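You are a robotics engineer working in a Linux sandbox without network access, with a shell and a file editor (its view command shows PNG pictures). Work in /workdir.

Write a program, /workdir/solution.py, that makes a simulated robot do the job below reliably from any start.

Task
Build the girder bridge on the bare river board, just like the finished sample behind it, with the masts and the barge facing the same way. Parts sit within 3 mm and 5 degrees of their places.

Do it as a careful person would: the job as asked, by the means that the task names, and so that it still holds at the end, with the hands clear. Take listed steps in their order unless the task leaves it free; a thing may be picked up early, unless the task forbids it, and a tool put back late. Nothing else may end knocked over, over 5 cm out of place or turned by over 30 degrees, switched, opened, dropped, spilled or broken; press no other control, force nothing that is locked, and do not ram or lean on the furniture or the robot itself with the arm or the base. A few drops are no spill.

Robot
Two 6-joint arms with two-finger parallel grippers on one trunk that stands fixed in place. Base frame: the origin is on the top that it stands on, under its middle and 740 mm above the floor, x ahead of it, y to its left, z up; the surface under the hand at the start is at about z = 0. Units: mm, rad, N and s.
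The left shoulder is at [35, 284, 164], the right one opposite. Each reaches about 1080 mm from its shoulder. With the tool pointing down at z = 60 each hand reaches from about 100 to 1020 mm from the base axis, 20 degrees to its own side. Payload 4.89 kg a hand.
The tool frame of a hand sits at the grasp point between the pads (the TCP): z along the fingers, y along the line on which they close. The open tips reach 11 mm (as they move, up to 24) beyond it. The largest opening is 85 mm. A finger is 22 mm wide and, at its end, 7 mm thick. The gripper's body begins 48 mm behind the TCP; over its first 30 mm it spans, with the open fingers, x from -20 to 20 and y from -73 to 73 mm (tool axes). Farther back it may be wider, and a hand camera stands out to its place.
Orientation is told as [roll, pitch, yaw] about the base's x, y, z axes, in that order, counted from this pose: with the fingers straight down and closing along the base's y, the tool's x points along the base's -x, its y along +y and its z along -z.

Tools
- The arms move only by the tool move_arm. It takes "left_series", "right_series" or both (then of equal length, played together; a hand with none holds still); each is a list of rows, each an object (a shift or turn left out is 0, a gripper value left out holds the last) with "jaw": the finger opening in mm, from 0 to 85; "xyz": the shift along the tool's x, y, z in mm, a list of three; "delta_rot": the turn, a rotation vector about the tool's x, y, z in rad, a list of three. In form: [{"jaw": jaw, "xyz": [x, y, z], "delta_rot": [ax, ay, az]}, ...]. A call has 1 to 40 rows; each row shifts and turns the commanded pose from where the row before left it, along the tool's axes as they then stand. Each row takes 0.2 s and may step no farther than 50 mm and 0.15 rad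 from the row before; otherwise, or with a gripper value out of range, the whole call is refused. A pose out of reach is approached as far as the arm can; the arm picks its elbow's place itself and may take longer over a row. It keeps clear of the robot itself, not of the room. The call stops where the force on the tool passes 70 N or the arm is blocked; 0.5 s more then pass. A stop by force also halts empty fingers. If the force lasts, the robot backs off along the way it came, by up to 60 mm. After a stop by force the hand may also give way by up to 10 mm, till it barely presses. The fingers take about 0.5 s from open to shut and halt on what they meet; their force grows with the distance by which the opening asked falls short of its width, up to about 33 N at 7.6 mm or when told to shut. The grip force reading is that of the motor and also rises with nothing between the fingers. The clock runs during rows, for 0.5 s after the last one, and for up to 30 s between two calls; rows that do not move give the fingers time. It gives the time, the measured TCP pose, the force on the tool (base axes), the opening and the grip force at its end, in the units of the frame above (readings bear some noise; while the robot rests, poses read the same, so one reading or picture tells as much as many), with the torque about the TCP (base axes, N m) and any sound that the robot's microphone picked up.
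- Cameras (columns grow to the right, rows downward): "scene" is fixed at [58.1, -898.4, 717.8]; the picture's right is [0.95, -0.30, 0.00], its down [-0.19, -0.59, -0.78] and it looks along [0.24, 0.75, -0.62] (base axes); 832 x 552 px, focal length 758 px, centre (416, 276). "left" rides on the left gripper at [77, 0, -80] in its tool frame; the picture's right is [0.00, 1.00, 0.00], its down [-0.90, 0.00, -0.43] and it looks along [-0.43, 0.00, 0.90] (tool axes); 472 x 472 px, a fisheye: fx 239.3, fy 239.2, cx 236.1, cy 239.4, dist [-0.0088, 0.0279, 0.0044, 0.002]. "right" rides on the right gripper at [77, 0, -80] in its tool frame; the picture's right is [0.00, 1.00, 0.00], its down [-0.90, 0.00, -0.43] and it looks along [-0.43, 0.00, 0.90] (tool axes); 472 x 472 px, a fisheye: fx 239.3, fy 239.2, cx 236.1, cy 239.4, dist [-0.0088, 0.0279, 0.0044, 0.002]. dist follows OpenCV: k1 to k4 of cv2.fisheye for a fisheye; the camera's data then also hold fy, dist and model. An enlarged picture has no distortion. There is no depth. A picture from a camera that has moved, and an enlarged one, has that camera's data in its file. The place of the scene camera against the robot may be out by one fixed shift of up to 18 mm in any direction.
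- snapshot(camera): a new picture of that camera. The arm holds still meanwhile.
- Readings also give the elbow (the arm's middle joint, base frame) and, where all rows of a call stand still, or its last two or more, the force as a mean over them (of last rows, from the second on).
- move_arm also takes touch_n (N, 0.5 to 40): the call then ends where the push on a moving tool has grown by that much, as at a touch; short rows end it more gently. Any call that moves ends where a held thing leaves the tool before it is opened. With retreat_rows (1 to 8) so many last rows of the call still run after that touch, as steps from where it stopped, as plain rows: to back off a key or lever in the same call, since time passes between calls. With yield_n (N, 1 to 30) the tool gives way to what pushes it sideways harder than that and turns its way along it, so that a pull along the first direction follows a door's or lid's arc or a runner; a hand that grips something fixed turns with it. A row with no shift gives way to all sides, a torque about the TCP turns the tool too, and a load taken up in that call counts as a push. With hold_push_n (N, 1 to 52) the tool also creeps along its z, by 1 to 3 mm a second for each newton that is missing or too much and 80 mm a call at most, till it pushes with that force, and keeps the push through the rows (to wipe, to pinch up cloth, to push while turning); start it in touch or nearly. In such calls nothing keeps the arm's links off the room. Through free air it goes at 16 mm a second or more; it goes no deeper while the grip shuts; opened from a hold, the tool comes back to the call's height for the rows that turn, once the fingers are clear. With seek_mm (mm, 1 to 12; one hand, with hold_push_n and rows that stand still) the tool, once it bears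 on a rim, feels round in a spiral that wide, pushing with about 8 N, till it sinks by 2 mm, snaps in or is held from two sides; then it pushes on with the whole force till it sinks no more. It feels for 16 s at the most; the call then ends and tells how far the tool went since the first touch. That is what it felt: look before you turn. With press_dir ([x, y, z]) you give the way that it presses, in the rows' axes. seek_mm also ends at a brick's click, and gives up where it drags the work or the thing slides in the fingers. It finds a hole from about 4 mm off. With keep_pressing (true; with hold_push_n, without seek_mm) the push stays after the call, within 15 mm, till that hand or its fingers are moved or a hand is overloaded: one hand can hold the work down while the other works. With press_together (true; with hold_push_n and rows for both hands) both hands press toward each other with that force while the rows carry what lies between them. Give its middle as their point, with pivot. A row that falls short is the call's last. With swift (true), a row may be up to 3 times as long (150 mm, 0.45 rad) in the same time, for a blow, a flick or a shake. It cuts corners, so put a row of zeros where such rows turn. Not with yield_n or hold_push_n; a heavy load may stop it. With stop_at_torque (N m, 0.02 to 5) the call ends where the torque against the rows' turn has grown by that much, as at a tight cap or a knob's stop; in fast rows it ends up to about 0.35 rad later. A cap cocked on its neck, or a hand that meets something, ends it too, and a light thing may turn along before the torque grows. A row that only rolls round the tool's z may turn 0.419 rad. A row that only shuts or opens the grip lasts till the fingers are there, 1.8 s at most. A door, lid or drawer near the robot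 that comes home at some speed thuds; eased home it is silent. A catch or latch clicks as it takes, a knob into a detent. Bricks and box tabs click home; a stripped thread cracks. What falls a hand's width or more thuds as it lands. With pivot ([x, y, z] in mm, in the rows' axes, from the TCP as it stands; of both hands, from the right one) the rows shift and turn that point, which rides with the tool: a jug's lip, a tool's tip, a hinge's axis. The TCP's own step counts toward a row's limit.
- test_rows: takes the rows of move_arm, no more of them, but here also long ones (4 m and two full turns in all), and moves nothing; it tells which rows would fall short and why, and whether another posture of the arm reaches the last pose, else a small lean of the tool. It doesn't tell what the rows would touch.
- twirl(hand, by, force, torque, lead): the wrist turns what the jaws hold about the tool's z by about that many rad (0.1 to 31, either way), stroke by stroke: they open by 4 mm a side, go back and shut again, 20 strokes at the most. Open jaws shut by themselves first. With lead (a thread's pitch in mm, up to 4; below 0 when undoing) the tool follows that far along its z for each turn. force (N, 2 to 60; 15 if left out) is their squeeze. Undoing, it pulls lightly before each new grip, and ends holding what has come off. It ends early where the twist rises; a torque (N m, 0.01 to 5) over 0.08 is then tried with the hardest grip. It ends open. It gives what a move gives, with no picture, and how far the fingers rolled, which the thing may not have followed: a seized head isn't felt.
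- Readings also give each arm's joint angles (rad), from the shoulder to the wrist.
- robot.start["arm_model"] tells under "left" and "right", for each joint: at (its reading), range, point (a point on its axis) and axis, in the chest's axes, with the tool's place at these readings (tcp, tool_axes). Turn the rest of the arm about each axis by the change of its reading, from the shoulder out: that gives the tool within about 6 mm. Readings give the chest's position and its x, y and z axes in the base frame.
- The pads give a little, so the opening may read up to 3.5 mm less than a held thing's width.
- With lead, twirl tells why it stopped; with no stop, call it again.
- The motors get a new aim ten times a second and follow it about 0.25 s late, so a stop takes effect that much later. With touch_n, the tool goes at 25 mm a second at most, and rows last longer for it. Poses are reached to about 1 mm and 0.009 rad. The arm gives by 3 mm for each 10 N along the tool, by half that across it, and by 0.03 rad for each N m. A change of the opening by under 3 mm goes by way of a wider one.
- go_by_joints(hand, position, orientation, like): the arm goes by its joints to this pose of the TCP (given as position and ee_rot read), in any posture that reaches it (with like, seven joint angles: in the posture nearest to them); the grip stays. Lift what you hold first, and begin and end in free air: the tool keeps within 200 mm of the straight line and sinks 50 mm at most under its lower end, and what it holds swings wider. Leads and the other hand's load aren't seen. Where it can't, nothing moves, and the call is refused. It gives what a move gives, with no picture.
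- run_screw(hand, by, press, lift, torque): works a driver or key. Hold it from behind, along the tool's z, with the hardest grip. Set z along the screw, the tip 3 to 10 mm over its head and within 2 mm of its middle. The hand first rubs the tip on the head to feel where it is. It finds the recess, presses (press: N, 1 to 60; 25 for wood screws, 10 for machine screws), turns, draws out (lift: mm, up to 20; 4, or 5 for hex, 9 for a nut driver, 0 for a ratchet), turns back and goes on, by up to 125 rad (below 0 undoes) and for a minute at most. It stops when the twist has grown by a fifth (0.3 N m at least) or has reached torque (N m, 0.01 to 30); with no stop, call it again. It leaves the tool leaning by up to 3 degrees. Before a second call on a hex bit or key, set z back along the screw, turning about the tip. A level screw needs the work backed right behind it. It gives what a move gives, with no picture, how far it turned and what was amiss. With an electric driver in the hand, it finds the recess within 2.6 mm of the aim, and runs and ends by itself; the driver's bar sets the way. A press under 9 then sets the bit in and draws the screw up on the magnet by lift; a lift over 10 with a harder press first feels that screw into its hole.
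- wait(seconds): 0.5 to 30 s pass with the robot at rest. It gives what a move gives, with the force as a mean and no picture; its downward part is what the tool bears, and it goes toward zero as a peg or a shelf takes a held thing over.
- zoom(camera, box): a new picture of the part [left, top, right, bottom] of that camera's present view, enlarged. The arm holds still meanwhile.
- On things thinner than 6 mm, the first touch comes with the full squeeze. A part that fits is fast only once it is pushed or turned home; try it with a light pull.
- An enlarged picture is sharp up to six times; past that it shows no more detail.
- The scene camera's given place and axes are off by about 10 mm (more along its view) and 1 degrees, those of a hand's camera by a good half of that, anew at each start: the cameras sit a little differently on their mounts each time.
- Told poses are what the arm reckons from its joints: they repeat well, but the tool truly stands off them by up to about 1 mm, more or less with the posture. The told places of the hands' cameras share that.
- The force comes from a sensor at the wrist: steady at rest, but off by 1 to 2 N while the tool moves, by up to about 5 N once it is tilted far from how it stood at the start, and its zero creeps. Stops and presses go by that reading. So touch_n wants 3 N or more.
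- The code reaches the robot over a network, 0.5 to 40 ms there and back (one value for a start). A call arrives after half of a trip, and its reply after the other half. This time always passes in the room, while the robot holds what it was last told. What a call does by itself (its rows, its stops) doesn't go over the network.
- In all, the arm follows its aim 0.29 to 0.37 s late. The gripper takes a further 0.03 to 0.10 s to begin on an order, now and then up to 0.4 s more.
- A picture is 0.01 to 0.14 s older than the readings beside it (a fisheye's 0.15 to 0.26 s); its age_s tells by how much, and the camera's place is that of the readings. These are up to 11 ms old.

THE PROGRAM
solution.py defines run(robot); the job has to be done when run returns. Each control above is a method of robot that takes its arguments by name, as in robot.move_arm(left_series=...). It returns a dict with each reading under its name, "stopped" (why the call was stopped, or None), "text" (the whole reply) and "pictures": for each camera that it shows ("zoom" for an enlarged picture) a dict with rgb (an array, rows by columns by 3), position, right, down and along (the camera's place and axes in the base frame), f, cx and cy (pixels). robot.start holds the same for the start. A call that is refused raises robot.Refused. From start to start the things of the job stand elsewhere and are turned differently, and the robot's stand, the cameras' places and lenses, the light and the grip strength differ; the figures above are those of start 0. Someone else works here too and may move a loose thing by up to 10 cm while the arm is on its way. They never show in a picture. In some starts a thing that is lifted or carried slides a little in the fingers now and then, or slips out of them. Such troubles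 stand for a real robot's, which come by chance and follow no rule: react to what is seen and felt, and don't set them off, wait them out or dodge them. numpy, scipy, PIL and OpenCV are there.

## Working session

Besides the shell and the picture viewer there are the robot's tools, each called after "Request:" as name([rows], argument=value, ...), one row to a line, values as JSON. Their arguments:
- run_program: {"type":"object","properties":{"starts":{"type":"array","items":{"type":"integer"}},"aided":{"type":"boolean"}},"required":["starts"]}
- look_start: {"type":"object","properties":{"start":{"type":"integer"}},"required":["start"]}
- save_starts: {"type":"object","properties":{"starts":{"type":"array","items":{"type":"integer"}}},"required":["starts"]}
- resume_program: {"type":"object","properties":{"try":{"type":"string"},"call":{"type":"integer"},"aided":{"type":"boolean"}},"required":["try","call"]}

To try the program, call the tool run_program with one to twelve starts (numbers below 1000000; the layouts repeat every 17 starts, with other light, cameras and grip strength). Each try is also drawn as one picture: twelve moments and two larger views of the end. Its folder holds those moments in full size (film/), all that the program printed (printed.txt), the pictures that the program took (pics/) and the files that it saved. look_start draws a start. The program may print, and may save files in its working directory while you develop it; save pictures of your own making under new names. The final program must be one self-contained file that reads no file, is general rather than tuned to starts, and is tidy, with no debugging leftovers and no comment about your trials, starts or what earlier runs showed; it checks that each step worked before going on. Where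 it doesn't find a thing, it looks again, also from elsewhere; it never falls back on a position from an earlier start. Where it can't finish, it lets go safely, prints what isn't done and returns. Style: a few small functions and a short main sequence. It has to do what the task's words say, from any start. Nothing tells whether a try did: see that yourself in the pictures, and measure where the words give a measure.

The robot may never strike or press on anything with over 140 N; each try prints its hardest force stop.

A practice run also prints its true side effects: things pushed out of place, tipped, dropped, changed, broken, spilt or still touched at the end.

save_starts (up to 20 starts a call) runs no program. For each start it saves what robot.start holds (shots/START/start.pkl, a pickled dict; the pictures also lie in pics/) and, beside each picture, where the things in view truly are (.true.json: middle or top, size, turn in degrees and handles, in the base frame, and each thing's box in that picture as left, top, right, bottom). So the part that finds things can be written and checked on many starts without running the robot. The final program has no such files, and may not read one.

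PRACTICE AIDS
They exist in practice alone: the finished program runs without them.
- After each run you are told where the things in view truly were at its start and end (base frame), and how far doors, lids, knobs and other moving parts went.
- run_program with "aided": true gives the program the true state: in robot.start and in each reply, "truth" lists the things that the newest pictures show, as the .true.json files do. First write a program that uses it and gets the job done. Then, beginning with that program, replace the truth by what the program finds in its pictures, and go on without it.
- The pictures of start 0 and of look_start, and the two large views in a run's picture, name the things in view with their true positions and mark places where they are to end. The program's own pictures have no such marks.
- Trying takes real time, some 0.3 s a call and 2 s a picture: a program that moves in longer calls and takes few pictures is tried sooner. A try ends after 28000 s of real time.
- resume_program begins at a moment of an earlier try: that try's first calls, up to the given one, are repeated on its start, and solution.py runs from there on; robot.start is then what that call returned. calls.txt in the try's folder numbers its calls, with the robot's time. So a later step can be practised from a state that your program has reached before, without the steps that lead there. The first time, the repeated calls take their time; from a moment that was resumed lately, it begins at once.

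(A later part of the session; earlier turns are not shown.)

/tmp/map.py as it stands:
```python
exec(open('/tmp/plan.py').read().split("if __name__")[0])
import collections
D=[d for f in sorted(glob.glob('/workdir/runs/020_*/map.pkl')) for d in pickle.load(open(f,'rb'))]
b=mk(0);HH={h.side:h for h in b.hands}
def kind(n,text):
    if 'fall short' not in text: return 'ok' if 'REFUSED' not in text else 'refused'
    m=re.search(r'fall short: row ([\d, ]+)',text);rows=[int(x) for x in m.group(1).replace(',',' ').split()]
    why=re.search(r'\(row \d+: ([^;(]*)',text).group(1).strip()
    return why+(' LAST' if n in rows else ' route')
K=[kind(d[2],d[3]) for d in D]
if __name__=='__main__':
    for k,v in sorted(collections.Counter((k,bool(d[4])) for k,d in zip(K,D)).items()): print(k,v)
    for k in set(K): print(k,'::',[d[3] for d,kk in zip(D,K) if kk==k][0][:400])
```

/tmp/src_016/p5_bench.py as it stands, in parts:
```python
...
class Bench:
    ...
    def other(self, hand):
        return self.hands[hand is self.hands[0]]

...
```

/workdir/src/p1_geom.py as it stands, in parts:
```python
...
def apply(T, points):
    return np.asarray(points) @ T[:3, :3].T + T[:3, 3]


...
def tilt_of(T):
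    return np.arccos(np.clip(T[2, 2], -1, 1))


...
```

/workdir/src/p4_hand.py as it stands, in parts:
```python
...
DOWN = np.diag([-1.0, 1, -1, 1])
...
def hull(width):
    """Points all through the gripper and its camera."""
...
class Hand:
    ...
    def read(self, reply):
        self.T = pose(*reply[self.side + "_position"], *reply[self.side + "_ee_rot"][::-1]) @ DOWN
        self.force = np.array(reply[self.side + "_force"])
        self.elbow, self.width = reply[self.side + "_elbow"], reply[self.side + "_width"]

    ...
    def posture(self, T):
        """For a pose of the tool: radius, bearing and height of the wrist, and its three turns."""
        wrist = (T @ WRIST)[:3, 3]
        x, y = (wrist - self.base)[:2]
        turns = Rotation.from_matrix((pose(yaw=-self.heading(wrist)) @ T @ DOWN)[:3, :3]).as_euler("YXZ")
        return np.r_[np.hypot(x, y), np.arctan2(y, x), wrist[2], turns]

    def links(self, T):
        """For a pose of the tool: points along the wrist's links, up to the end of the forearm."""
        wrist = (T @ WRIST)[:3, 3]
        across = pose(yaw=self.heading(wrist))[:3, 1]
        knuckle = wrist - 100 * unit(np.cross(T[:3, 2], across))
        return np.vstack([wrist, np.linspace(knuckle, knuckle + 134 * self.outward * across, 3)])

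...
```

View /tmp/v.png

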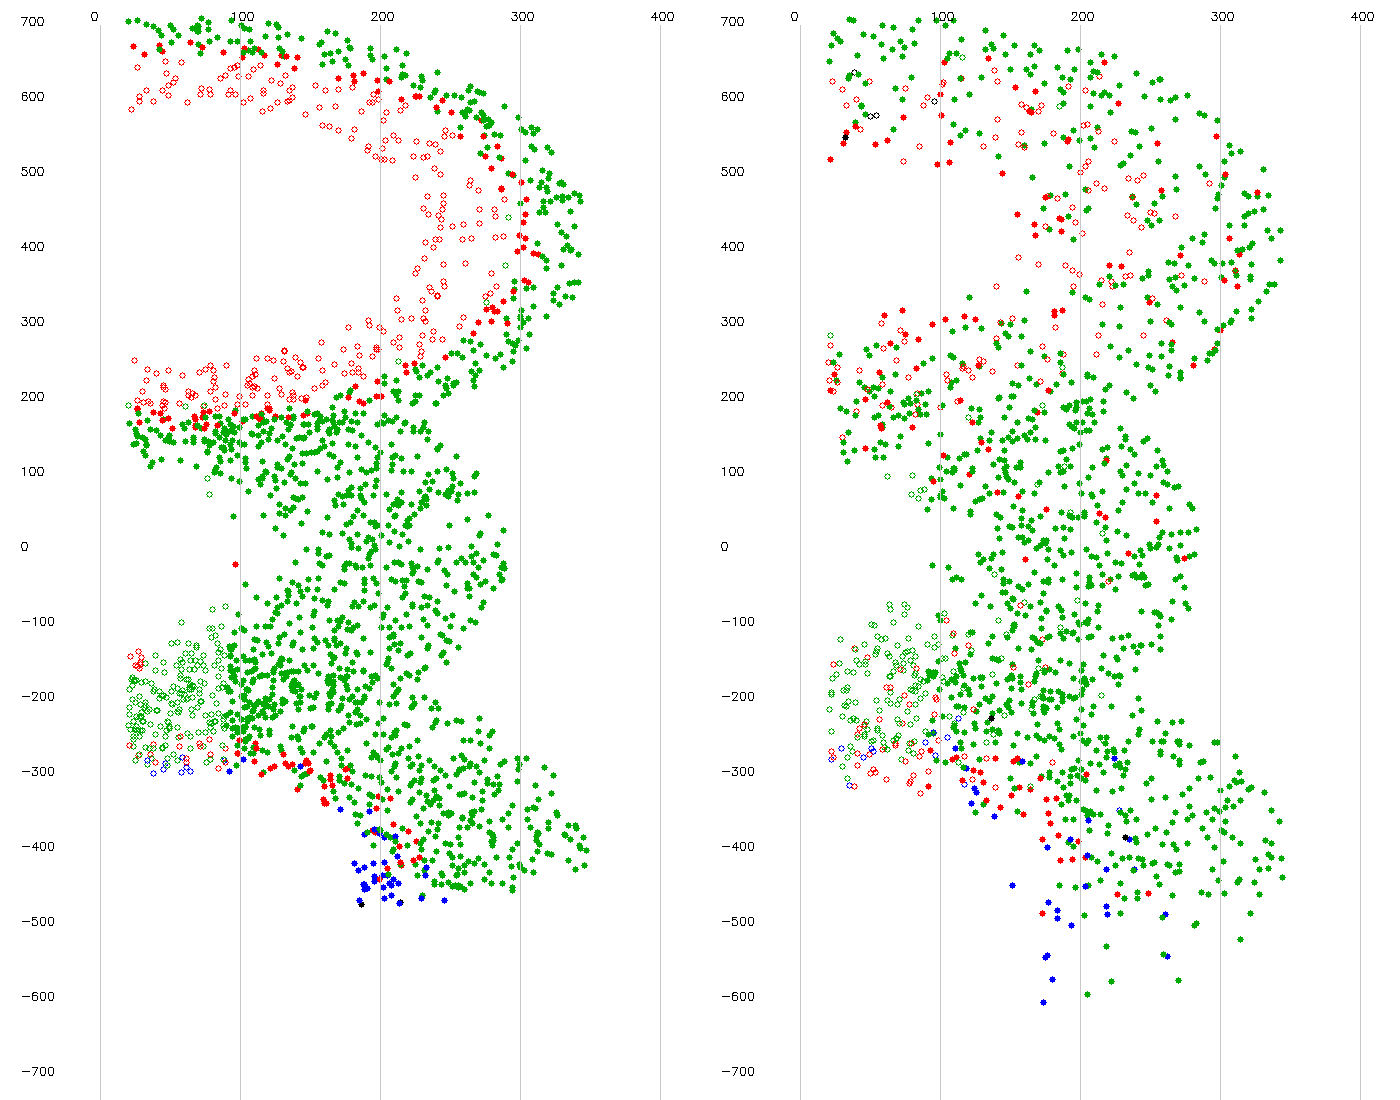

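```bash
cd /workdir; export OMP_NUM_THREADS=1 OPENBLAS_NUM_THREADS=1; cat > /tmp/map3.py <<'E'
src=open('/tmp/map.py').read();exec(src[:src.rindex("if __name__")])
F=[];Y=[]
def seg(P,a,b):
    t=np.clip((P-a)@(b-a)/((b-a)@(b-a)),0,1);return np.linalg.norm(P-a-t[:,None]*(b-a),axis=1)
for d,k in zip(D,K):
    side,T=d[:2];h=HH[side];L=h.links(T);tool=apply(T,[(0,0,z) for z in (0,-60,-120,-180,-242)])
    A=np.vstack([L,tool]);H=apply(T,hull(85))
    f=dict(radius=h.posture(T)[0],
      own=seg(L,h.base*(1,1,0),h.base).min(),own_t=seg(tool,h.base*(1,1,0),h.base).min(),own_k=np.linalg.norm(L[1]-h.base),own_e=np.linalg.norm(L[-1]-h.base),own_h=np.hypot(*(L[-1]-h.base)[:2]),
      oth=seg(L,h.other.base*(1,1,0),h.other.base).min(),oth_t=seg(tool,h.other.base*(1,1,0),h.other.base).min(),oth_H=seg(H,h.other.base*(1,1,0),h.other.base).min(),
      tr=seg(A,np.zeros(3),np.array([0,0,130.])).min(),minz=L[:,2].min(),x=A[:,0].min(),reaches=d[4],tilt=tilt_of(T@DOWN),bend=abs(h.posture(T)[4]),pitch=h.posture(T)[3],tx=T[0,3],ty=T[1,3]*h.outward,
      lx=A[A[:,0].argmin(),1]*h.outward,lz=A[A[:,0].argmin(),2])
    F.append(f);Y.append(k=='ok')
Y=np.array(Y);X={k:np.array([f[k] for f in F]) for k in F[0]}
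keep=X['reaches']>0
for it in range(6):
    best=[]
    for k,v in X.items():
        for s in (1,-1):
            for t in np.quantile(s*v[keep],np.linspace(0,.3,120)):
                cut=keep&(s*v<t);best.append(((~Y[cut]).sum()-Y[cut].sum(),k,s,t,(~Y[cut]).sum(),Y[cut].sum()))
    best.sort(reverse=True);seen=set()
    print('bad left',(~Y&keep).sum(),'of',keep.sum())
    for r in best:
        if r[1] not in seen and len(seen)<4: seen.add(r[1]);print('   ',r)
    _,k,s,t,*_=best[0];keep&=~(s*X[k]<t)
for i in np.flatnonzero(keep&~Y)[:70]: print(K[i][-22:],{k:round(float(v[i]),1) for k,v in X.items() if k in('radius','own','own_t','own_e','oth','oth_t','oth_H','tr','minz','x','tilt','bend','pitch','tx','ty','lx','lz')})
E
python /tmp/map3.py
```

```text
bad left 343 of 2756
    (np.int64(126), 'own_k', 1, np.float64(200.90450234116759), np.int64(129), np.int64(3))
    (np.int64(126), 'own_e', 1, np.float64(149.68840589691735), np.int64(129), np.int64(3))
    (np.int64(126), 'own', 1, np.float64(149.68840589691735), np.int64(129), np.int64(3))
    (np.int64(80), 'oth_H', 1, np.float64(87.95879634457805), np.int64(113), np.int64(33))
bad left 214 of 2624
    (np.int64(80), 'oth_H', 1, np.float64(87.93648340504767), np.int64(113), np.int64(33))
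    (np.int64(55), 'oth_t', 1, np.float64(155.64404671485724), np.int64(107), np.int64(52))
    (np.int64(40), 'oth', 1, np.float64(195.60532224511513), np.int64(116), np.int64(76))
    (np.int64(13), 'own_t', 1, np.float64(132.39493898178972), np.int64(20), np.int64(7))
bad left 101 of 2478
    (np.int64(15), 'own_t', 1, np.float64(130.6979435246773), np.int64(20), np.int64(5))
    (np.int64(5), 'oth', 1, np.float64(165.89020533848958), np.int64(9), np.int64(4))
    (np.int64(1), 'x', 1, np.float64(-117.33536151498352), np.int64(4), np.int64(3))
    (np.int64(1), 'oth_t', 1, np.float64(142.91253117604288), np.int64(7), np.int64(6))
bad left 81 of 2453
    (np.int64(5), 'oth', 1, np.float64(165.85438591114297), np.int64(9), np.int64(4))
    (np.int64(1), 'x', 1, np.float64(-106.08591197885602), np.int64(4), np.int64(3))
    (np.int64(1), 'oth_t', 1, np.float64(142.89825420133562), np.int64(7), np.int64(6))
    (np.int64(0), 'ty', 1, np.float64(-603.3662032665983), np.int64(0), np.int64(0))
bad left 72 of 2440
    (np.int64(1), 'x', 1, np.float64(-106.12075788037193), np.int64(4), np.int64(3))
    (np.int64(1), 'oth_t', 1, np.float64(135.25402185155298), np.int64(4), np.int64(3))
    (np.int64(0), 'ty', 1, np.float64(-603.3662032665983), np.int64(0), np.int64(0))
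    (np.int64(0), 'tx', 1, np.float64(20.502644648920764), np.int64(0), np.int64(0))
bad left 68 of 2433
    (np.int64(1), 'oth_t', 1, np.float64(135.23228323286682), np.int64(4), np.int64(3))
    (np.int64(0), 'x', 1, np.float64(-105.21565792561273), np.int64(0), np.int64(0))
    (np.int64(0), 'ty', 1, np.float64(-603.3662032665983), np.int64(0), np.int64(0))
    (np.int64(0), 'tx', 1, np.float64(20.502644648920764), np.int64(0), np.int64(0))
 the robot's body LAST {'radius': 590.9, 'own': 489.7, 'own_t': 594.0, 'own_e': 489.7, 'oth': 269.2, 'oth_t': 141.5, 'oth_H': 93.2, 'tr': 138.6, 'minz': 173.5, 'x': 99.6, 'tilt': 0.6, 'bend': 0.2, 'pitch': -0.5, 'tx': 129.2, 'ty': -296.4, 'lx': -86.0, 'lz': 173.5}
 the robot's body LAST {'radius': 243.7, 'own': 172.8, 'own_t': 141.5, 'own_e': 172.8, 'oth': 607.0, 'oth_t': 607.0, 'oth_H': 574.0, 'tr': 235.7, 'minz': 262.3, 'x': 29.6, 'tilt': 0.4, 'bend': 0.3, 'pitch': 0.4, 'tx': 84.6, 'ty': 280.7, 'lx': 249.5, 'lz': 297.3}
 the robot's body LAST {'radius': 250.3, 'own': 150.8, 'own_t': 250.5, 'own_e': 150.8, 'oth': 709.8, 'oth_t': 718.3, 'oth_H': 661.9, 'tr': 345.4, 'minz': 265.5, 'x': 157.8, 'tilt': 0.1, 'bend': 0.0, 'pitch': -0.0, 'tx': 266.1, 'ty': 276.9, 'lx': 275.8, 'lz': 265.5}
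 the robot's body LAST {'radius': 721.9, 'own': 617.4, 'own_t': 721.9, 'own_e': 617.4, 'oth': 198.6, 'oth_t': 171.7, 'oth_H': 94.5, 'tr': 277.8, 'minz': 263.6, 'x': 141.3, 'tilt': 0.0, 'bend': 0.0, 'pitch': 0.0, 'tx': 175.3, 'ty': -292.5, 'lx': -198.5, 'lz': 263.6}
 the robot's body LAST {'radius': 264.5, 'own': 200.6, 'own_t': 166.0, 'own_e': 200.6, 'oth': 893.8, 'oth_t': 815.1, 'oth_H': 765.4, 'tr': 438.8, 'minz': 235.2, 'x': 160.7, 'tilt': 0.7, 'bend': 0.1, 'pitch': 0.7, 'tx': 221.0, 'ty': 379.1, 'lx': 531.0, 'lz': 297.4}
 the robot's body LAST {'radius': 240.3, 'own': 175.5, 'own_t': 134.2, 'own_e': 175.5, 'oth': 723.2, 'oth_t': 706.8, 'oth_H': 637.9, 'tr': 296.4, 'minz': 204.0, 'x': 75.2, 'tilt': 0.8, 'bend': 0.0, 'pitch': 0.8, 'tx': 75.2, 'ty': 286.7, 'lx': 286.7, 'lz': 42.8}
 the robot's body LAST {'radius': 265.7, 'own': 151.0, 'own_t': 273.5, 'own_e': 151.0, 'oth': 577.9, 'oth_t': 487.9, 'oth_H': 460.0, 'tr': 156.6, 'minz': 166.7, 'x': 18.2, 'tilt': 0.7, 'bend': 0.2, 'pitch': -0.7, 'tx': 176.3, 'ty': 54.0, 'lx': 222.6, 'lz': 166.7}
eet the other arm LAST {'radius': 871.9, 'own': 775.0, 'own_t': 874.0, 'own_e': 775.0, 'oth': 167.0, 'oth_t': 172.5, 'oth_H': 103.3, 'tr': 412.9, 'minz': 174.3, 'x': 180.0, 'tilt': 0.7, 'bend': 0.5, 'pitch': -0.5, 'tx': 180.0, 'ty': -572.2, 'lx': -572.2, 'lz': 37.0}
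 the robot's body LAST {'radius': 682.1, 'own': 574.1, 'own_t': 687.3, 'own_e': 574.1, 'oth': 190.0, 'oth_t': 166.5, 'oth_H': 89.3, 'tr': 215.2, 'minz': 235.9, 'x': 89.5, 'tilt': 0.2, 'bend': 0.1, 'pitch': -0.1, 'tx': 152.3, 'ty': -281.3, 'lx': -164.5, 'lz': 235.9}
 the robot's body LAST {'radius': 800.5, 'own': 699.0, 'own_t': 779.9, 'own_e': 699.0, 'oth': 241.2, 'oth_t': 136.3, 'oth_H': 93.9, 'tr': 377.4, 'minz': 251.2, 'x': 177.7, 'tilt': 0.4, 'bend': 0.4, 'pitch': 0.2, 'tx': 177.7, 'ty': -351.1, 'lx': -351.1, 'lz': 29.3}
 the robot's body LAST {'radius': 240.3, 'own': 150.1, 'own_t': 240.3, 'own_e': 150.1, 'oth': 731.9, 'oth_t': 753.0, 'oth_H': 668.6, 'tr': 370.5, 'minz': 276.4, 'x': 159.2, 'tilt': 0.0, 'bend': 0.0, 'pitch': 0.0, 'tx': 270.1, 'ty': 303.0, 'lx': 428.2, 'lz': 276.4}
 the robot's body LAST {'radius': 254.9, 'own': 150.5, 'own_t': 254.9, 'own_e': 150.5, 'oth': 613.2, 'oth_t': 605.8, 'oth_H': 541.3, 'tr': 231.2, 'minz': 258.8, 'x': 67.5, 'tilt': 0.0, 'bend': 0.0, 'pitch': 0.0, 'tx': 145.5, 'ty': 179.7, 'lx': 242.2, 'lz': 258.8}
 the robot's body LAST {'radius': 259.8, 'own': 191.0, 'own_t': 204.9, 'own_e': 191.0, 'oth': 930.0, 'oth_t': 773.1, 'oth_H': 749.1, 'tr': 413.2, 'minz': 174.7, 'x': 153.6, 'tilt': 1.0, 'bend': 0.3, 'pitch': 1.0, 'tx': 249.3, 'ty': 329.5, 'lx': 557.6, 'lz': 257.5}
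 the robot's body LAST {'radius': 720.4, 'own': 613.9, 'own_t': 720.4, 'own_e': 613.9, 'oth': 194.2, 'oth_t': 174.2, 'oth_H': 97.6, 'tr': 271.2, 'minz': 249.7, 'x': 142.8, 'tilt': 0.0, 'bend': 0.0, 'pitch': 0.0, 'tx': 177.1, 'ty': -291.0, 'lx': -197.0, 'lz': 249.7}
 the robot's body LAST {'radius': 674.6, 'own': 569.2, 'own_t': 674.6, 'own_e': 569.2, 'oth': 196.0, 'oth_t': 171.2, 'oth_H': 94.0, 'tr': 216.4, 'minz': 259.3, 'x': 74.1, 'tilt': 0.0, 'bend': 0.0, 'pitch': 0.0, 'tx': 99.6, 'ty': -253.6, 'lx': -156.9, 'lz': 259.3}
 the robot's body LAST {'radius': 244.9, 'own': 171.7, 'own_t': 165.1, 'own_e': 171.7, 'oth': 951.1, 'oth_t': 1000.7, 'oth_H': 925.9, 'tr': 546.8, 'minz': 264.5, 'x': 16.2, 'tilt': 0.3, 'bend': 0.1, 'pitch': 0.3, 'tx': 101.2, 'ty': 579.8, 'lx': 520.8, 'lz': 295.7}
 the robot's body LAST {'radius': 281.2, 'own': 164.9, 'own_t': 287.7, 'own_e': 164.9, 'oth': 584.3, 'oth_t': 419.5, 'oth_H': 374.2, 'tr': 161.4, 'minz': 168.0, 'x': 90.7, 'tilt': 0.8, 'bend': 0.5, 'pitch': -0.6, 'tx': 161.4, 'ty': -13.0, 'lx': 209.7, 'lz': 168.0}
 the robot's body LAST {'radius': 254.7, 'own': 184.5, 'own_t': 208.1, 'own_e': 184.5, 'oth': 918.4, 'oth_t': 1048.1, 'oth_H': 984.3, 'tr': 505.9, 'minz': 175.7, 'x': -87.5, 'tilt': 1.0, 'bend': 0.3, 'pitch': 1.0, 'tx': 115.7, 'ty': 628.3, 'lx': 627.7, 'lz': 175.7}
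the robot's body route {'radius': 306.2, 'own': 191.7, 'own_t': 306.3, 'own_e': 197.9, 'oth': 646.4, 'oth_t': 461.7, 'oth_H': 426.0, 'tr': 275.1, 'minz': 115.1, 'x': 187.9, 'tilt': 1.0, 'bend': 0.9, 'pitch': -0.6, 'tx': 274.9, 'ty': -11.2, 'lx': 224.2, 'lz': 115.1}
 the robot's body LAST {'radius': 250.6, 'own': 175.1, 'own_t': 214.9, 'own_e': 175.1, 'oth': 943.9, 'oth_t': 1040.3, 'oth_H': 948.4, 'tr': 534.0, 'minz': 213.6, 'x': -37.4, 'tilt': 0.7, 'bend': 0.3, 'pitch': 0.7, 'tx': 153.8, 'ty': 616.2, 'lx': 512.2, 'lz': 276.6}
 the robot's body LAST {'radius': 761.1, 'own': 658.0, 'own_t': 761.1, 'own_e': 658.0, 'oth': 198.2, 'oth_t': 166.5, 'oth_H': 89.6, 'tr': 319.1, 'minz': 271.3, 'x': 163.8, 'tilt': 0.0, 'bend': 0.0, 'pitch': 0.0, 'tx': 199.1, 'ty': -328.2, 'lx': -234.6, 'lz': 271.3}
 the robot's body LAST {'radius': 262.8, 'own': 152.4, 'own_t': 265.5, 'own_e': 155.2, 'oth': 581.1, 'oth_t': 493.9, 'oth_H': 424.5, 'tr': 181.3, 'minz': 134.1, 'x': 46.3, 'tilt': 0.8, 'bend': 0.1, 'pitch': -0.7, 'tx': 214.3, 'ty': 49.3, 'lx': 217.7, 'lz': 134.1}
 the robot's body LAST {'radius': 250.9, 'own': 186.3, 'own_t': 183.6, 'own_e': 186.3, 'oth': 673.0, 'oth_t': 656.0, 'oth_H': 596.2, 'tr': 243.2, 'minz': 220.1, 'x': 56.7, 'tilt': 0.8, 'bend': 0.2, 'pitch': 0.7, 'tx': 56.7, 'ty': 236.5, 'lx': 236.5, 'lz': 45.6}
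 the robot's body LAST {'radius': 251.5, 'own': 151.1, 'own_t': 251.5, 'own_e': 151.1, 'oth': 599.9, 'oth_t': 591.4, 'oth_H': 532.5, 'tr': 172.9, 'minz': 264.4, 'x': -14.0, 'tilt': 0.0, 'bend': 0.0, 'pitch': 0.0, 'tx': 28.0, 'ty': 170.6, 'lx': 261.4, 'lz': 264.4}
eet the other arm LAST {'radius': 893.1, 'own': 790.4, 'own_t': 893.1, 'own_e': 790.4, 'oth': 168.0, 'oth_t': 153.3, 'oth_H': 98.4, 'tr': 430.4, 'minz': 271.9, 'x': 176.7, 'tilt': 0.0, 'bend': 0.0, 'pitch': 0.0, 'tx': 207.9, 'ty': -460.9, 'lx': -365.9, 'lz': 271.9}
 the robot's body LAST {'radius': 270.8, 'own': 205.9, 'own_t': 139.1, 'own_e': 205.9, 'oth': 950.8, 'oth_t': 976.9, 'oth_H': 925.2, 'tr': 544.5, 'minz': 248.2, 'x': -59.9, 'tilt': 0.6, 'bend': 0.2, 'pitch': 0.6, 'tx': 33.5, 'ty': 556.4, 'lx': 512.8, 'lz': 303.1}
 the robot's body LAST {'radius': 237.4, 'own': 155.7, 'own_t': 191.4, 'own_e': 155.7, 'oth': 910.8, 'oth_t': 1027.9, 'oth_H': 979.9, 'tr': 500.9, 'minz': 215.9, 'x': -36.0, 'tilt': 0.6, 'bend': 0.2, 'pitch': 0.6, 'tx': 100.1, 'ty': 607.1, 'lx': 637.0, 'lz': 215.9}
 the robot's body LAST {'radius': 284.9, 'own': 177.0, 'own_t': 162.4, 'own_e': 177.0, 'oth': 558.6, 'oth_t': 558.6, 'oth_H': 555.9, 'tr': 169.3, 'minz': 152.6, 'x': 49.6, 'tilt': 1.0, 'bend': 0.8, 'pitch': 0.6, 'tx': 187.3, 'ty': 318.9, 'lx': 203.3, 'lz': 211.3}
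 the robot's body LAST {'radius': 286.6, 'own': 221.3, 'own_t': 188.7, 'own_e': 221.3, 'oth': 599.4, 'oth_t': 599.4, 'oth_H': 546.7, 'tr': 225.5, 'minz': 212.4, 'x': 24.4, 'tilt': 0.8, 'bend': 0.2, 'pitch': 0.8, 'tx': 24.4, 'ty': 234.6, 'lx': 234.6, 'lz': 48.9}
 the robot's body LAST {'radius': 238.6, 'own': 154.4, 'own_t': 174.5, 'own_e': 154.4, 'oth': 881.3, 'oth_t': 816.0, 'oth_H': 797.0, 'tr': 442.3, 'minz': 211.1, 'x': 125.7, 'tilt': 0.6, 'bend': 0.1, 'pitch': 0.6, 'tx': 229.5, 'ty': 378.1, 'lx': 514.0, 'lz': 267.3}
 the robot's body LAST {'radius': 236.3, 'own': 172.5, 'own_t': 180.6, 'own_e': 172.5, 'oth': 951.7, 'oth_t': 973.1, 'oth_H': 913.6, 'tr': 550.4, 'minz': 259.9, 'x': 38.1, 'tilt': 0.4, 'bend': 0.1, 'pitch': 0.4, 'tx': 191.2, 'ty': 544.3, 'lx': 521.5, 'lz': 301.7}
 the robot's body LAST {'radius': 680.2, 'own': 572.5, 'own_t': 680.2, 'own_e': 572.5, 'oth': 187.8, 'oth_t': 169.6, 'oth_H': 96.8, 'tr': 215.4, 'minz': 244.6, 'x': 84.1, 'tilt': 0.0, 'bend': 0.0, 'pitch': 0.0, 'tx': 111.1, 'ty': -258.2, 'lx': -161.9, 'lz': 244.6}
the robot's body route {'radius': 277.8, 'own': 164.8, 'own_t': 286.8, 'own_e': 164.8, 'oth': 573.7, 'oth_t': 488.8, 'oth_H': 427.3, 'tr': 190.3, 'minz': 173.7, 'x': 61.0, 'tilt': 0.7, 'bend': 0.1, 'pitch': -0.7, 'tx': 217.9, 'ty': 42.8, 'lx': 208.0, 'lz': 173.7}
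 the robot's body LAST {'radius': 247.1, 'own': 153.1, 'own_t': 235.5, 'own_e': 153.1, 'oth': 693.9, 'oth_t': 583.7, 'oth_H': 528.2, 'tr': 182.2, 'minz': 174.8, 'x': 80.4, 'tilt': 0.8, 'bend': 0.5, 'pitch': 0.7, 'tx': 80.4, 'ty': 163.5, 'lx': 163.5, 'lz': 14.6}
 the robot's body LAST {'radius': 826.1, 'own': 723.0, 'own_t': 826.1, 'own_e': 723.0, 'oth': 199.7, 'oth_t': 169.1, 'oth_H': 93.4, 'tr': 378.7, 'minz': 270.2, 'x': 190.6, 'tilt': 0.0, 'bend': 0.0, 'pitch': 0.0, 'tx': 226.4, 'ty': -389.1, 'lx': -295.7, 'lz': 270.2}
 the robot's body LAST {'radius': 279.6, 'own': 163.9, 'own_t': 280.7, 'own_e': 167.2, 'oth': 632.1, 'oth_t': 450.0, 'oth_H': 407.6, 'tr': 234.9, 'minz': 130.8, 'x': 147.3, 'tilt': 0.9, 'bend': 0.8, 'pitch': -0.6, 'tx': 234.8, 'ty': -5.2, 'lx': 227.2, 'lz': 130.8}
 the robot's body LAST {'radius': 245.7, 'own': 149.7, 'own_t': 240.9, 'own_e': 149.7, 'oth': 892.6, 'oth_t': 852.9, 'oth_H': 801.4, 'tr': 504.1, 'minz': 214.8, 'x': 119.9, 'tilt': 0.6, 'bend': 0.4, 'pitch': 0.5, 'tx': 314.1, 'ty': 394.3, 'lx': 519.5, 'lz': 258.5}
 the robot's body LAST {'radius': 245.9, 'own': 173.5, 'own_t': 132.6, 'own_e': 173.5, 'oth': 961.4, 'oth_t': 965.0, 'oth_H': 910.9, 'tr': 554.4, 'minz': 253.3, 'x': 35.8, 'tilt': 0.5, 'bend': 0.3, 'pitch': 0.4, 'tx': 107.4, 'ty': 543.9, 'lx': 532.4, 'lz': 294.0}
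 the robot's body LAST {'radius': 765.7, 'own': 659.6, 'own_t': 765.7, 'own_e': 659.6, 'oth': 192.5, 'oth_t': 171.9, 'oth_H': 96.1, 'tr': 317.1, 'minz': 250.6, 'x': 171.3, 'tilt': 0.0, 'bend': 0.0, 'pitch': 0.0, 'tx': 207.4, 'ty': -331.3, 'lx': -238.1, 'lz': 250.6}
 the robot's body LAST {'radius': 265.5, 'own': 197.3, 'own_t': 158.5, 'own_e': 197.3, 'oth': 849.8, 'oth_t': 748.0, 'oth_H': 699.6, 'tr': 366.3, 'minz': 198.6, 'x': 181.5, 'tilt': 0.9, 'bend': 0.1, 'pitch': 0.9, 'tx': 181.5, 'ty': 318.2, 'lx': 318.2, 'lz': 40.4}
eet the other arm LAST {'radius': 907.1, 'own': 802.4, 'own_t': 907.1, 'own_e': 802.4, 'oth': 182.5, 'oth_t': 191.9, 'oth_H': 114.8, 'tr': 447.6, 'minz': 255.3, 'x': 211.3, 'tilt': 0.0, 'bend': 0.0, 'pitch': 0.0, 'tx': 246.0, 'ty': -468.0, 'lx': -374.2, 'lz': 255.3}
 the robot's body LAST {'radius': 846.6, 'own': 742.1, 'own_t': 846.6, 'own_e': 742.1, 'oth': 193.5, 'oth_t': 168.3, 'oth_H': 95.7, 'tr': 392.4, 'minz': 259.4, 'x': 193.0, 'tilt': 0.0, 'bend': 0.0, 'pitch': 0.0, 'tx': 228.1, 'ty': -409.8, 'lx': -316.2, 'lz': 259.4}
 the robot's body LAST {'radius': 243.1, 'own': 171.6, 'own_t': 145.6, 'own_e': 171.6, 'oth': 886.9, 'oth_t': 984.4, 'oth_H': 915.8, 'tr': 479.6, 'minz': 222.5, 'x': -103.0, 'tilt': 0.7, 'bend': 0.0, 'pitch': 0.7, 'tx': 39.3, 'ty': 564.0, 'lx': 600.1, 'lz': 222.5}
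 the robot's body LAST {'radius': 290.0, 'own': 216.8, 'own_t': 194.7, 'own_e': 216.8, 'oth': 1009.5, 'oth_t': 1009.5, 'oth_H': 957.4, 'tr': 595.7, 'minz': 186.2, 'x': -49.7, 'tilt': 0.9, 'bend': 0.2, 'pitch': 0.9, 'tx': 165.1, 'ty': 583.9, 'lx': 578.5, 'lz': 262.8}
 the robot's body LAST {'radius': 642.3, 'own': 534.0, 'own_t': 648.0, 'own_e': 534.0, 'oth': 225.8, 'oth_t': 156.7, 'oth_H': 93.9, 'tr': 186.1, 'minz': 233.8, 'x': 90.1, 'tilt': 0.2, 'bend': 0.2, 'pitch': -0.2, 'tx': 93.1, 'ty': -266.9, 'lx': -125.4, 'lz': 233.8}
 the robot's body LAST {'radius': 273.9, 'own': 198.4, 'own_t': 209.8, 'own_e': 198.4, 'oth': 644.7, 'oth_t': 630.7, 'oth_H': 556.0, 'tr': 214.1, 'minz': 155.5, 'x': 21.5, 'tilt': 1.0, 'bend': 0.3, 'pitch': 1.0, 'tx': 21.5, 'ty': 213.0, 'lx': 213.0, 'lz': 27.9}
 the robot's body LAST {'radius': 242.5, 'own': 161.1, 'own_t': 186.4, 'own_e': 161.1, 'oth': 749.6, 'oth_t': 669.7, 'oth_H': 611.3, 'tr': 277.3, 'minz': 190.8, 'x': 127.6, 'tilt': 0.8, 'bend': 0.2, 'pitch': 0.8, 'tx': 127.6, 'ty': 246.2, 'lx': 246.2, 'lz': 18.8}
 the robot's body LAST {'radius': 271.8, 'own': 199.8, 'own_t': 195.1, 'own_e': 199.8, 'oth': 977.6, 'oth_t': 1010.4, 'oth_H': 948.3, 'tr': 561.2, 'minz': 154.5, 'x': -75.7, 'tilt': 1.0, 'bend': 0.2, 'pitch': 1.0, 'tx': 164.1, 'ty': 584.9, 'lx': 545.0, 'lz': 240.0}
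 the robot's body LAST {'radius': 281.9, 'own': 166.1, 'own_t': 290.0, 'own_e': 166.1, 'oth': 602.9, 'oth_t': 498.1, 'oth_H': 444.5, 'tr': 241.7, 'minz': 175.1, 'x': 116.2, 'tilt': 0.7, 'bend': 0.3, 'pitch': -0.6, 'tx': 254.6, 'ty': 38.6, 'lx': 214.5, 'lz': 175.1}
 the robot's body LAST {'radius': 249.2, 'own': 150.5, 'own_t': 259.6, 'own_e': 150.5, 'oth': 639.7, 'oth_t': 567.0, 'oth_H': 515.6, 'tr': 192.9, 'minz': 259.6, 'x': 92.1, 'tilt': 0.3, 'bend': 0.3, 'pitch': 0.1, 'tx': 129.7, 'ty': 142.8, 'lx': 249.5, 'lz': 266.2}
 the robot's body LAST {'radius': 270.1, 'own': 153.3, 'own_t': 276.3, 'own_e': 153.3, 'oth': 593.9, 'oth_t': 529.8, 'oth_H': 484.2, 'tr': 228.8, 'minz': 164.1, 'x': 86.7, 'tilt': 0.6, 'bend': 0.0, 'pitch': -0.6, 'tx': 254.9, 'ty': 72.8, 'lx': 218.3, 'lz': 164.1}
 the robot's body LAST {'radius': 246.6, 'own': 158.6, 'own_t': 223.1, 'own_e': 158.6, 'oth': 707.8, 'oth_t': 621.8, 'oth_H': 549.5, 'tr': 230.2, 'minz': 207.5, 'x': 114.8, 'tilt': 0.7, 'bend': 0.3, 'pitch': 0.6, 'tx': 114.8, 'ty': 199.5, 'lx': 199.5, 'lz': 17.2}
 the robot's body LAST {'radius': 257.1, 'own': 150.6, 'own_t': 257.1, 'own_e': 150.6, 'oth': 647.5, 'oth_t': 641.0, 'oth_H': 564.4, 'tr': 287.6, 'minz': 255.6, 'x': 111.0, 'tilt': 0.0, 'bend': 0.0, 'pitch': 0.0, 'tx': 201.4, 'ty': 205.3, 'lx': 247.9, 'lz': 255.6}
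 the robot's body LAST {'radius': 255.1, 'own': 175.0, 'own_t': 144.6, 'own_e': 175.0, 'oth': 610.9, 'oth_t': 610.9, 'oth_H': 563.2, 'tr': 245.7, 'minz': 227.5, 'x': 64.4, 'tilt': 0.6, 'bend': 0.1, 'pitch': 0.5, 'tx': 64.4, 'ty': 275.6, 'lx': 275.6, 'lz': 21.4}
 the robot's body LAST {'radius': 864.1, 'own': 757.8, 'own_t': 868.2, 'own_e': 757.8, 'oth': 204.6, 'oth_t': 171.4, 'oth_H': 99.3, 'tr': 412.8, 'minz': 239.3, 'x': 226.4, 'tilt': 0.2, 'bend': 0.2, 'pitch': -0.1, 'tx': 227.0, 'ty': -458.8, 'lx': -327.5, 'lz': 239.3}
 the robot's body LAST {'radius': 249.9, 'own': 155.6, 'own_t': 162.1, 'own_e': 155.6, 'oth': 730.6, 'oth_t': 743.0, 'oth_H': 666.6, 'tr': 362.0, 'minz': 224.5, 'x': 179.0, 'tilt': 0.4, 'bend': 0.1, 'pitch': 0.4, 'tx': 181.8, 'ty': 313.0, 'lx': 426.5, 'lz': 264.0}
eet the other arm LAST {'radius': 863.5, 'own': 784.5, 'own_t': 863.5, 'own_e': 788.2, 'oth': 190.0, 'oth_t': 183.6, 'oth_H': 109.5, 'tr': 428.4, 'minz': 88.0, 'x': 173.7, 'tilt': 1.0, 'bend': 0.7, 'pitch': -0.8, 'tx': 173.7, 'ty': -603.4, 'lx': -603.4, 'lz': 33.7}
 the robot's body LAST {'radius': 645.8, 'own': 540.3, 'own_t': 650.6, 'own_e': 540.3, 'oth': 230.6, 'oth_t': 160.5, 'oth_H': 92.4, 'tr': 190.3, 'minz': 205.7, 'x': 113.5, 'tilt': 0.4, 'bend': 0.0, 'pitch': -0.4, 'tx': 171.7, 'ty': -304.7, 'lx': -132.6, 'lz': 205.7}
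 the robot's body LAST {'radius': 781.3, 'own': 685.5, 'own_t': 703.9, 'own_e': 685.5, 'oth': 195.8, 'oth_t': 169.1, 'oth_H': 92.8, 'tr': 318.0, 'minz': 236.2, 'x': 155.4, 'tilt': 0.4, 'bend': 0.2, 'pitch': 0.4, 'tx': 155.4, 'ty': -277.5, 'lx': -277.5, 'lz': 14.2}
eet the other arm LAST {'radius': 870.5, 'own': 767.6, 'own_t': 870.5, 'own_e': 767.6, 'oth': 192.1, 'oth_t': 172.9, 'oth_H': 102.8, 'tr': 417.4, 'minz': 270.8, 'x': 197.8, 'tilt': 0.0, 'bend': 0.0, 'pitch': 0.0, 'tx': 232.5, 'ty': -433.3, 'lx': -339.5, 'lz': 270.8}
 the robot's body LAST {'radius': 258.5, 'own': 177.2, 'own_t': 241.6, 'own_e': 177.2, 'oth': 757.5, 'oth_t': 612.8, 'oth_H': 573.7, 'tr': 249.5, 'minz': 185.0, 'x': 169.8, 'tilt': 0.9, 'bend': 0.5, 'pitch': 0.8, 'tx': 169.8, 'ty': 182.8, 'lx': 182.8, 'lz': 37.1}
 the robot's body LAST {'radius': 811.2, 'own': 705.4, 'own_t': 811.2, 'own_e': 705.4, 'oth': 188.1, 'oth_t': 166.6, 'oth_H': 90.0, 'tr': 358.1, 'minz': 251.2, 'x': 184.8, 'tilt': 0.0, 'bend': 0.0, 'pitch': 0.0, 'tx': 220.5, 'ty': -375.2, 'lx': -281.8, 'lz': 251.2}
 the robot's body LAST {'radius': 248.7, 'own': 160.5, 'own_t': 239.4, 'own_e': 160.5, 'oth': 877.3, 'oth_t': 816.4, 'oth_H': 768.1, 'tr': 470.2, 'minz': 221.1, 'x': 135.6, 'tilt': 0.6, 'bend': 0.4, 'pitch': 0.5, 'tx': 303.3, 'ty': 359.3, 'lx': 515.2, 'lz': 268.7}
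 the robot's body LAST {'radius': 440.1, 'own': 341.1, 'own_t': 440.1, 'own_e': 341.1, 'oth': 420.7, 'oth_t': 403.1, 'oth_H': 326.1, 'tr': 98.9, 'minz': 284.2, 'x': 58.7, 'tilt': 0.0, 'bend': 0.0, 'pitch': 0.0, 'tx': 97.1, 'ty': -18.7, 'lx': 73.7, 'lz': 284.2}
```

```bash
cd /workdir; cp -r src /tmp/src019; grep -n "Relief(\|\.above(\|cheapest\|direct_grip\|any_grip" src/*.py dev/*.py /tmp/mc.py; cat /tmp/mc.py
```

```text
src/p5_bench.py:94:        relief = Relief(self.bodies(), 24)
src/p5_bench.py:98:        return pose(z=max(self.above(hand, [T]) - T[2, 3], 0)) @ T
src/p5_bench.py:110:        clear = self.above(hand, way)
src/p5_bench.py:116:        relief, clearance = Relief(self.bodies(), 10), hand.clearance
src/p7_grips.py:87:    return [(Relief(bench.bodies(*skip), margin), cost) for margin, cost in ((14, 0), (8, 3), (3, 12))]
src/p7_grips.py:101:def cheapest(bench, options, extra_cost):
src/p7_grips.py:115:def direct_grip(bench, parts, goal):
src/p7_grips.py:124:    return cheapest(bench, [grip for part in parts for hand in bench.hands for grip in grips(hand, part)], extra_cost)
src/p7_grips.py:139:def any_grip(bench, part):
src/p7_grips.py:156:    return cheapest(bench, options, alone) or cheapest(bench, options, passed_on)
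src/p7_grips.py:162:    crowd, floor = Relief(others, 30), min(gaps(points, others).min(), 0) - 1.2
src/p7_grips.py:181:        press = cheapest(bench, options, lambda grip: max(hindrance(bench, reliefs, grip, T) for T in way))
src/p8_job.py:33:    relief = Relief(bench.bodies(), 1)
src/p8_job.py:140:    here, reliefs, roomy = hand.T @ hand.held, clearances(bench)[:1], Relief(bench.bodies(), 30)
src/p8_job.py:152:    return next((T for T in free[::8] if direct_grip(bench, [Part(part.kind, T)], goal)), free[0] if free else None)
src/p8_job.py:157:    relief, shape = Relief(bench.bodies(), 70), held.part.kind.shape
src/p8_job.py:219:        if grip := any_grip(bench, other):
src/p8_job.py:286:    grip = direct_grip(bench, parts, goal)
src/p9_main.py:10:    relief, here = Relief(bench.bodies(), 20), (hand.T @ hand.held)[:3, 3]
dev/drops.py:39:    grip = parts and any_grip(bench, parts[rng.integers(len(parts))])
dev/drops.py:42:    relief = Relief(bench.bodies(), 60); spots = [s for s in bench.spots(30) if relief.rise(s[None]) < 1]
dev/map.py:18:            if Relief(b.bodies(), 3).rise(h.outline(T)) > 20: continue
/tmp/mc.py:27:        if standing(part) and direct_grip(b,[part],b.board.T@b.places[k].seat): out.append('direct');break
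/tmp/mc.py:28:        g=any_grip(b,part)
import sys; sys.path.insert(0,'/tmp')
from resc import *
RS={k:rests(k) for k in KINDS}
def state(seed):
    rng=np.random.default_rng(seed); s=int(rng.integers(17)); b=mk(s); k=int(rng.integers(1,14))
    for pl in b.places[:k+1]:
        b.loose.remove([p for p in b.loose if p.kind is pl.kind][0])
    for pl in b.places[:k]: pl.T=b.board.T@pl.seat
    pl=b.places[k]; kind=pl.kind; oth=b.bodies()
    up=rng.random()<.6
    for _ in range(500):
        rest=pose() if up else RS[kind][rng.integers(len(RS[kind]))][1]
        yaw=yaw_of(pl.seat)+(rng.normal()*.15 if rng.random()<.5 else rng.uniform(-3.2,3.2))
        x,y=pl.seat[0,3]+rng.normal()*50,rng.uniform(-130,130)
        for z in (0,12):
            T=b.board.T@pose(x,y,z,yaw)@rest
            c=apply(inv(b.board.T)@T,kind.shape.heart)
            if z==12 and not(abs(c[0])<188 and abs(c[1])<58): continue
            if gaps(apply(T,np.vstack([kind.shape.core,kind.shape.mids[::3]]))+(0,0,.3),oth).min()>-.2 or (kind is MAST and gaps(apply(T,kind.shape.core)+(0,0,.3),oth).min()>-.2):
                part=Part(kind,T); b.loose.append(part); return b,part,s,k
    return state(seed+100000)
if __name__=='__main__':
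  for seed in map(int,sys.argv[1:]):
    b,part,s,k=state(seed); t=time.time(); out=[]
    desc=f"{seed} s{s} k{k} {part.kind.name} {show(inv(b.board.T)@part.T)}"
    for step in range(3):
        if standing(part) and direct_grip(b,[part],b.board.T@b.places[k].seat): out.append('direct');break
        g=any_grip(b,part)
        if g: out.append('grip' if can_stand(g) else 'pass');break
        w=sliding(b,part,24) or sliding(b,part,100)
        if not w: out.append('STUCK');break
        out.append(f'slide{w[1][:2].round()}c{w[0].cost:.0f}');part.T=pose(*w[1])@part.T
    print(desc,*out,f'{time.time()-t:.0f}s',flush=True)
```

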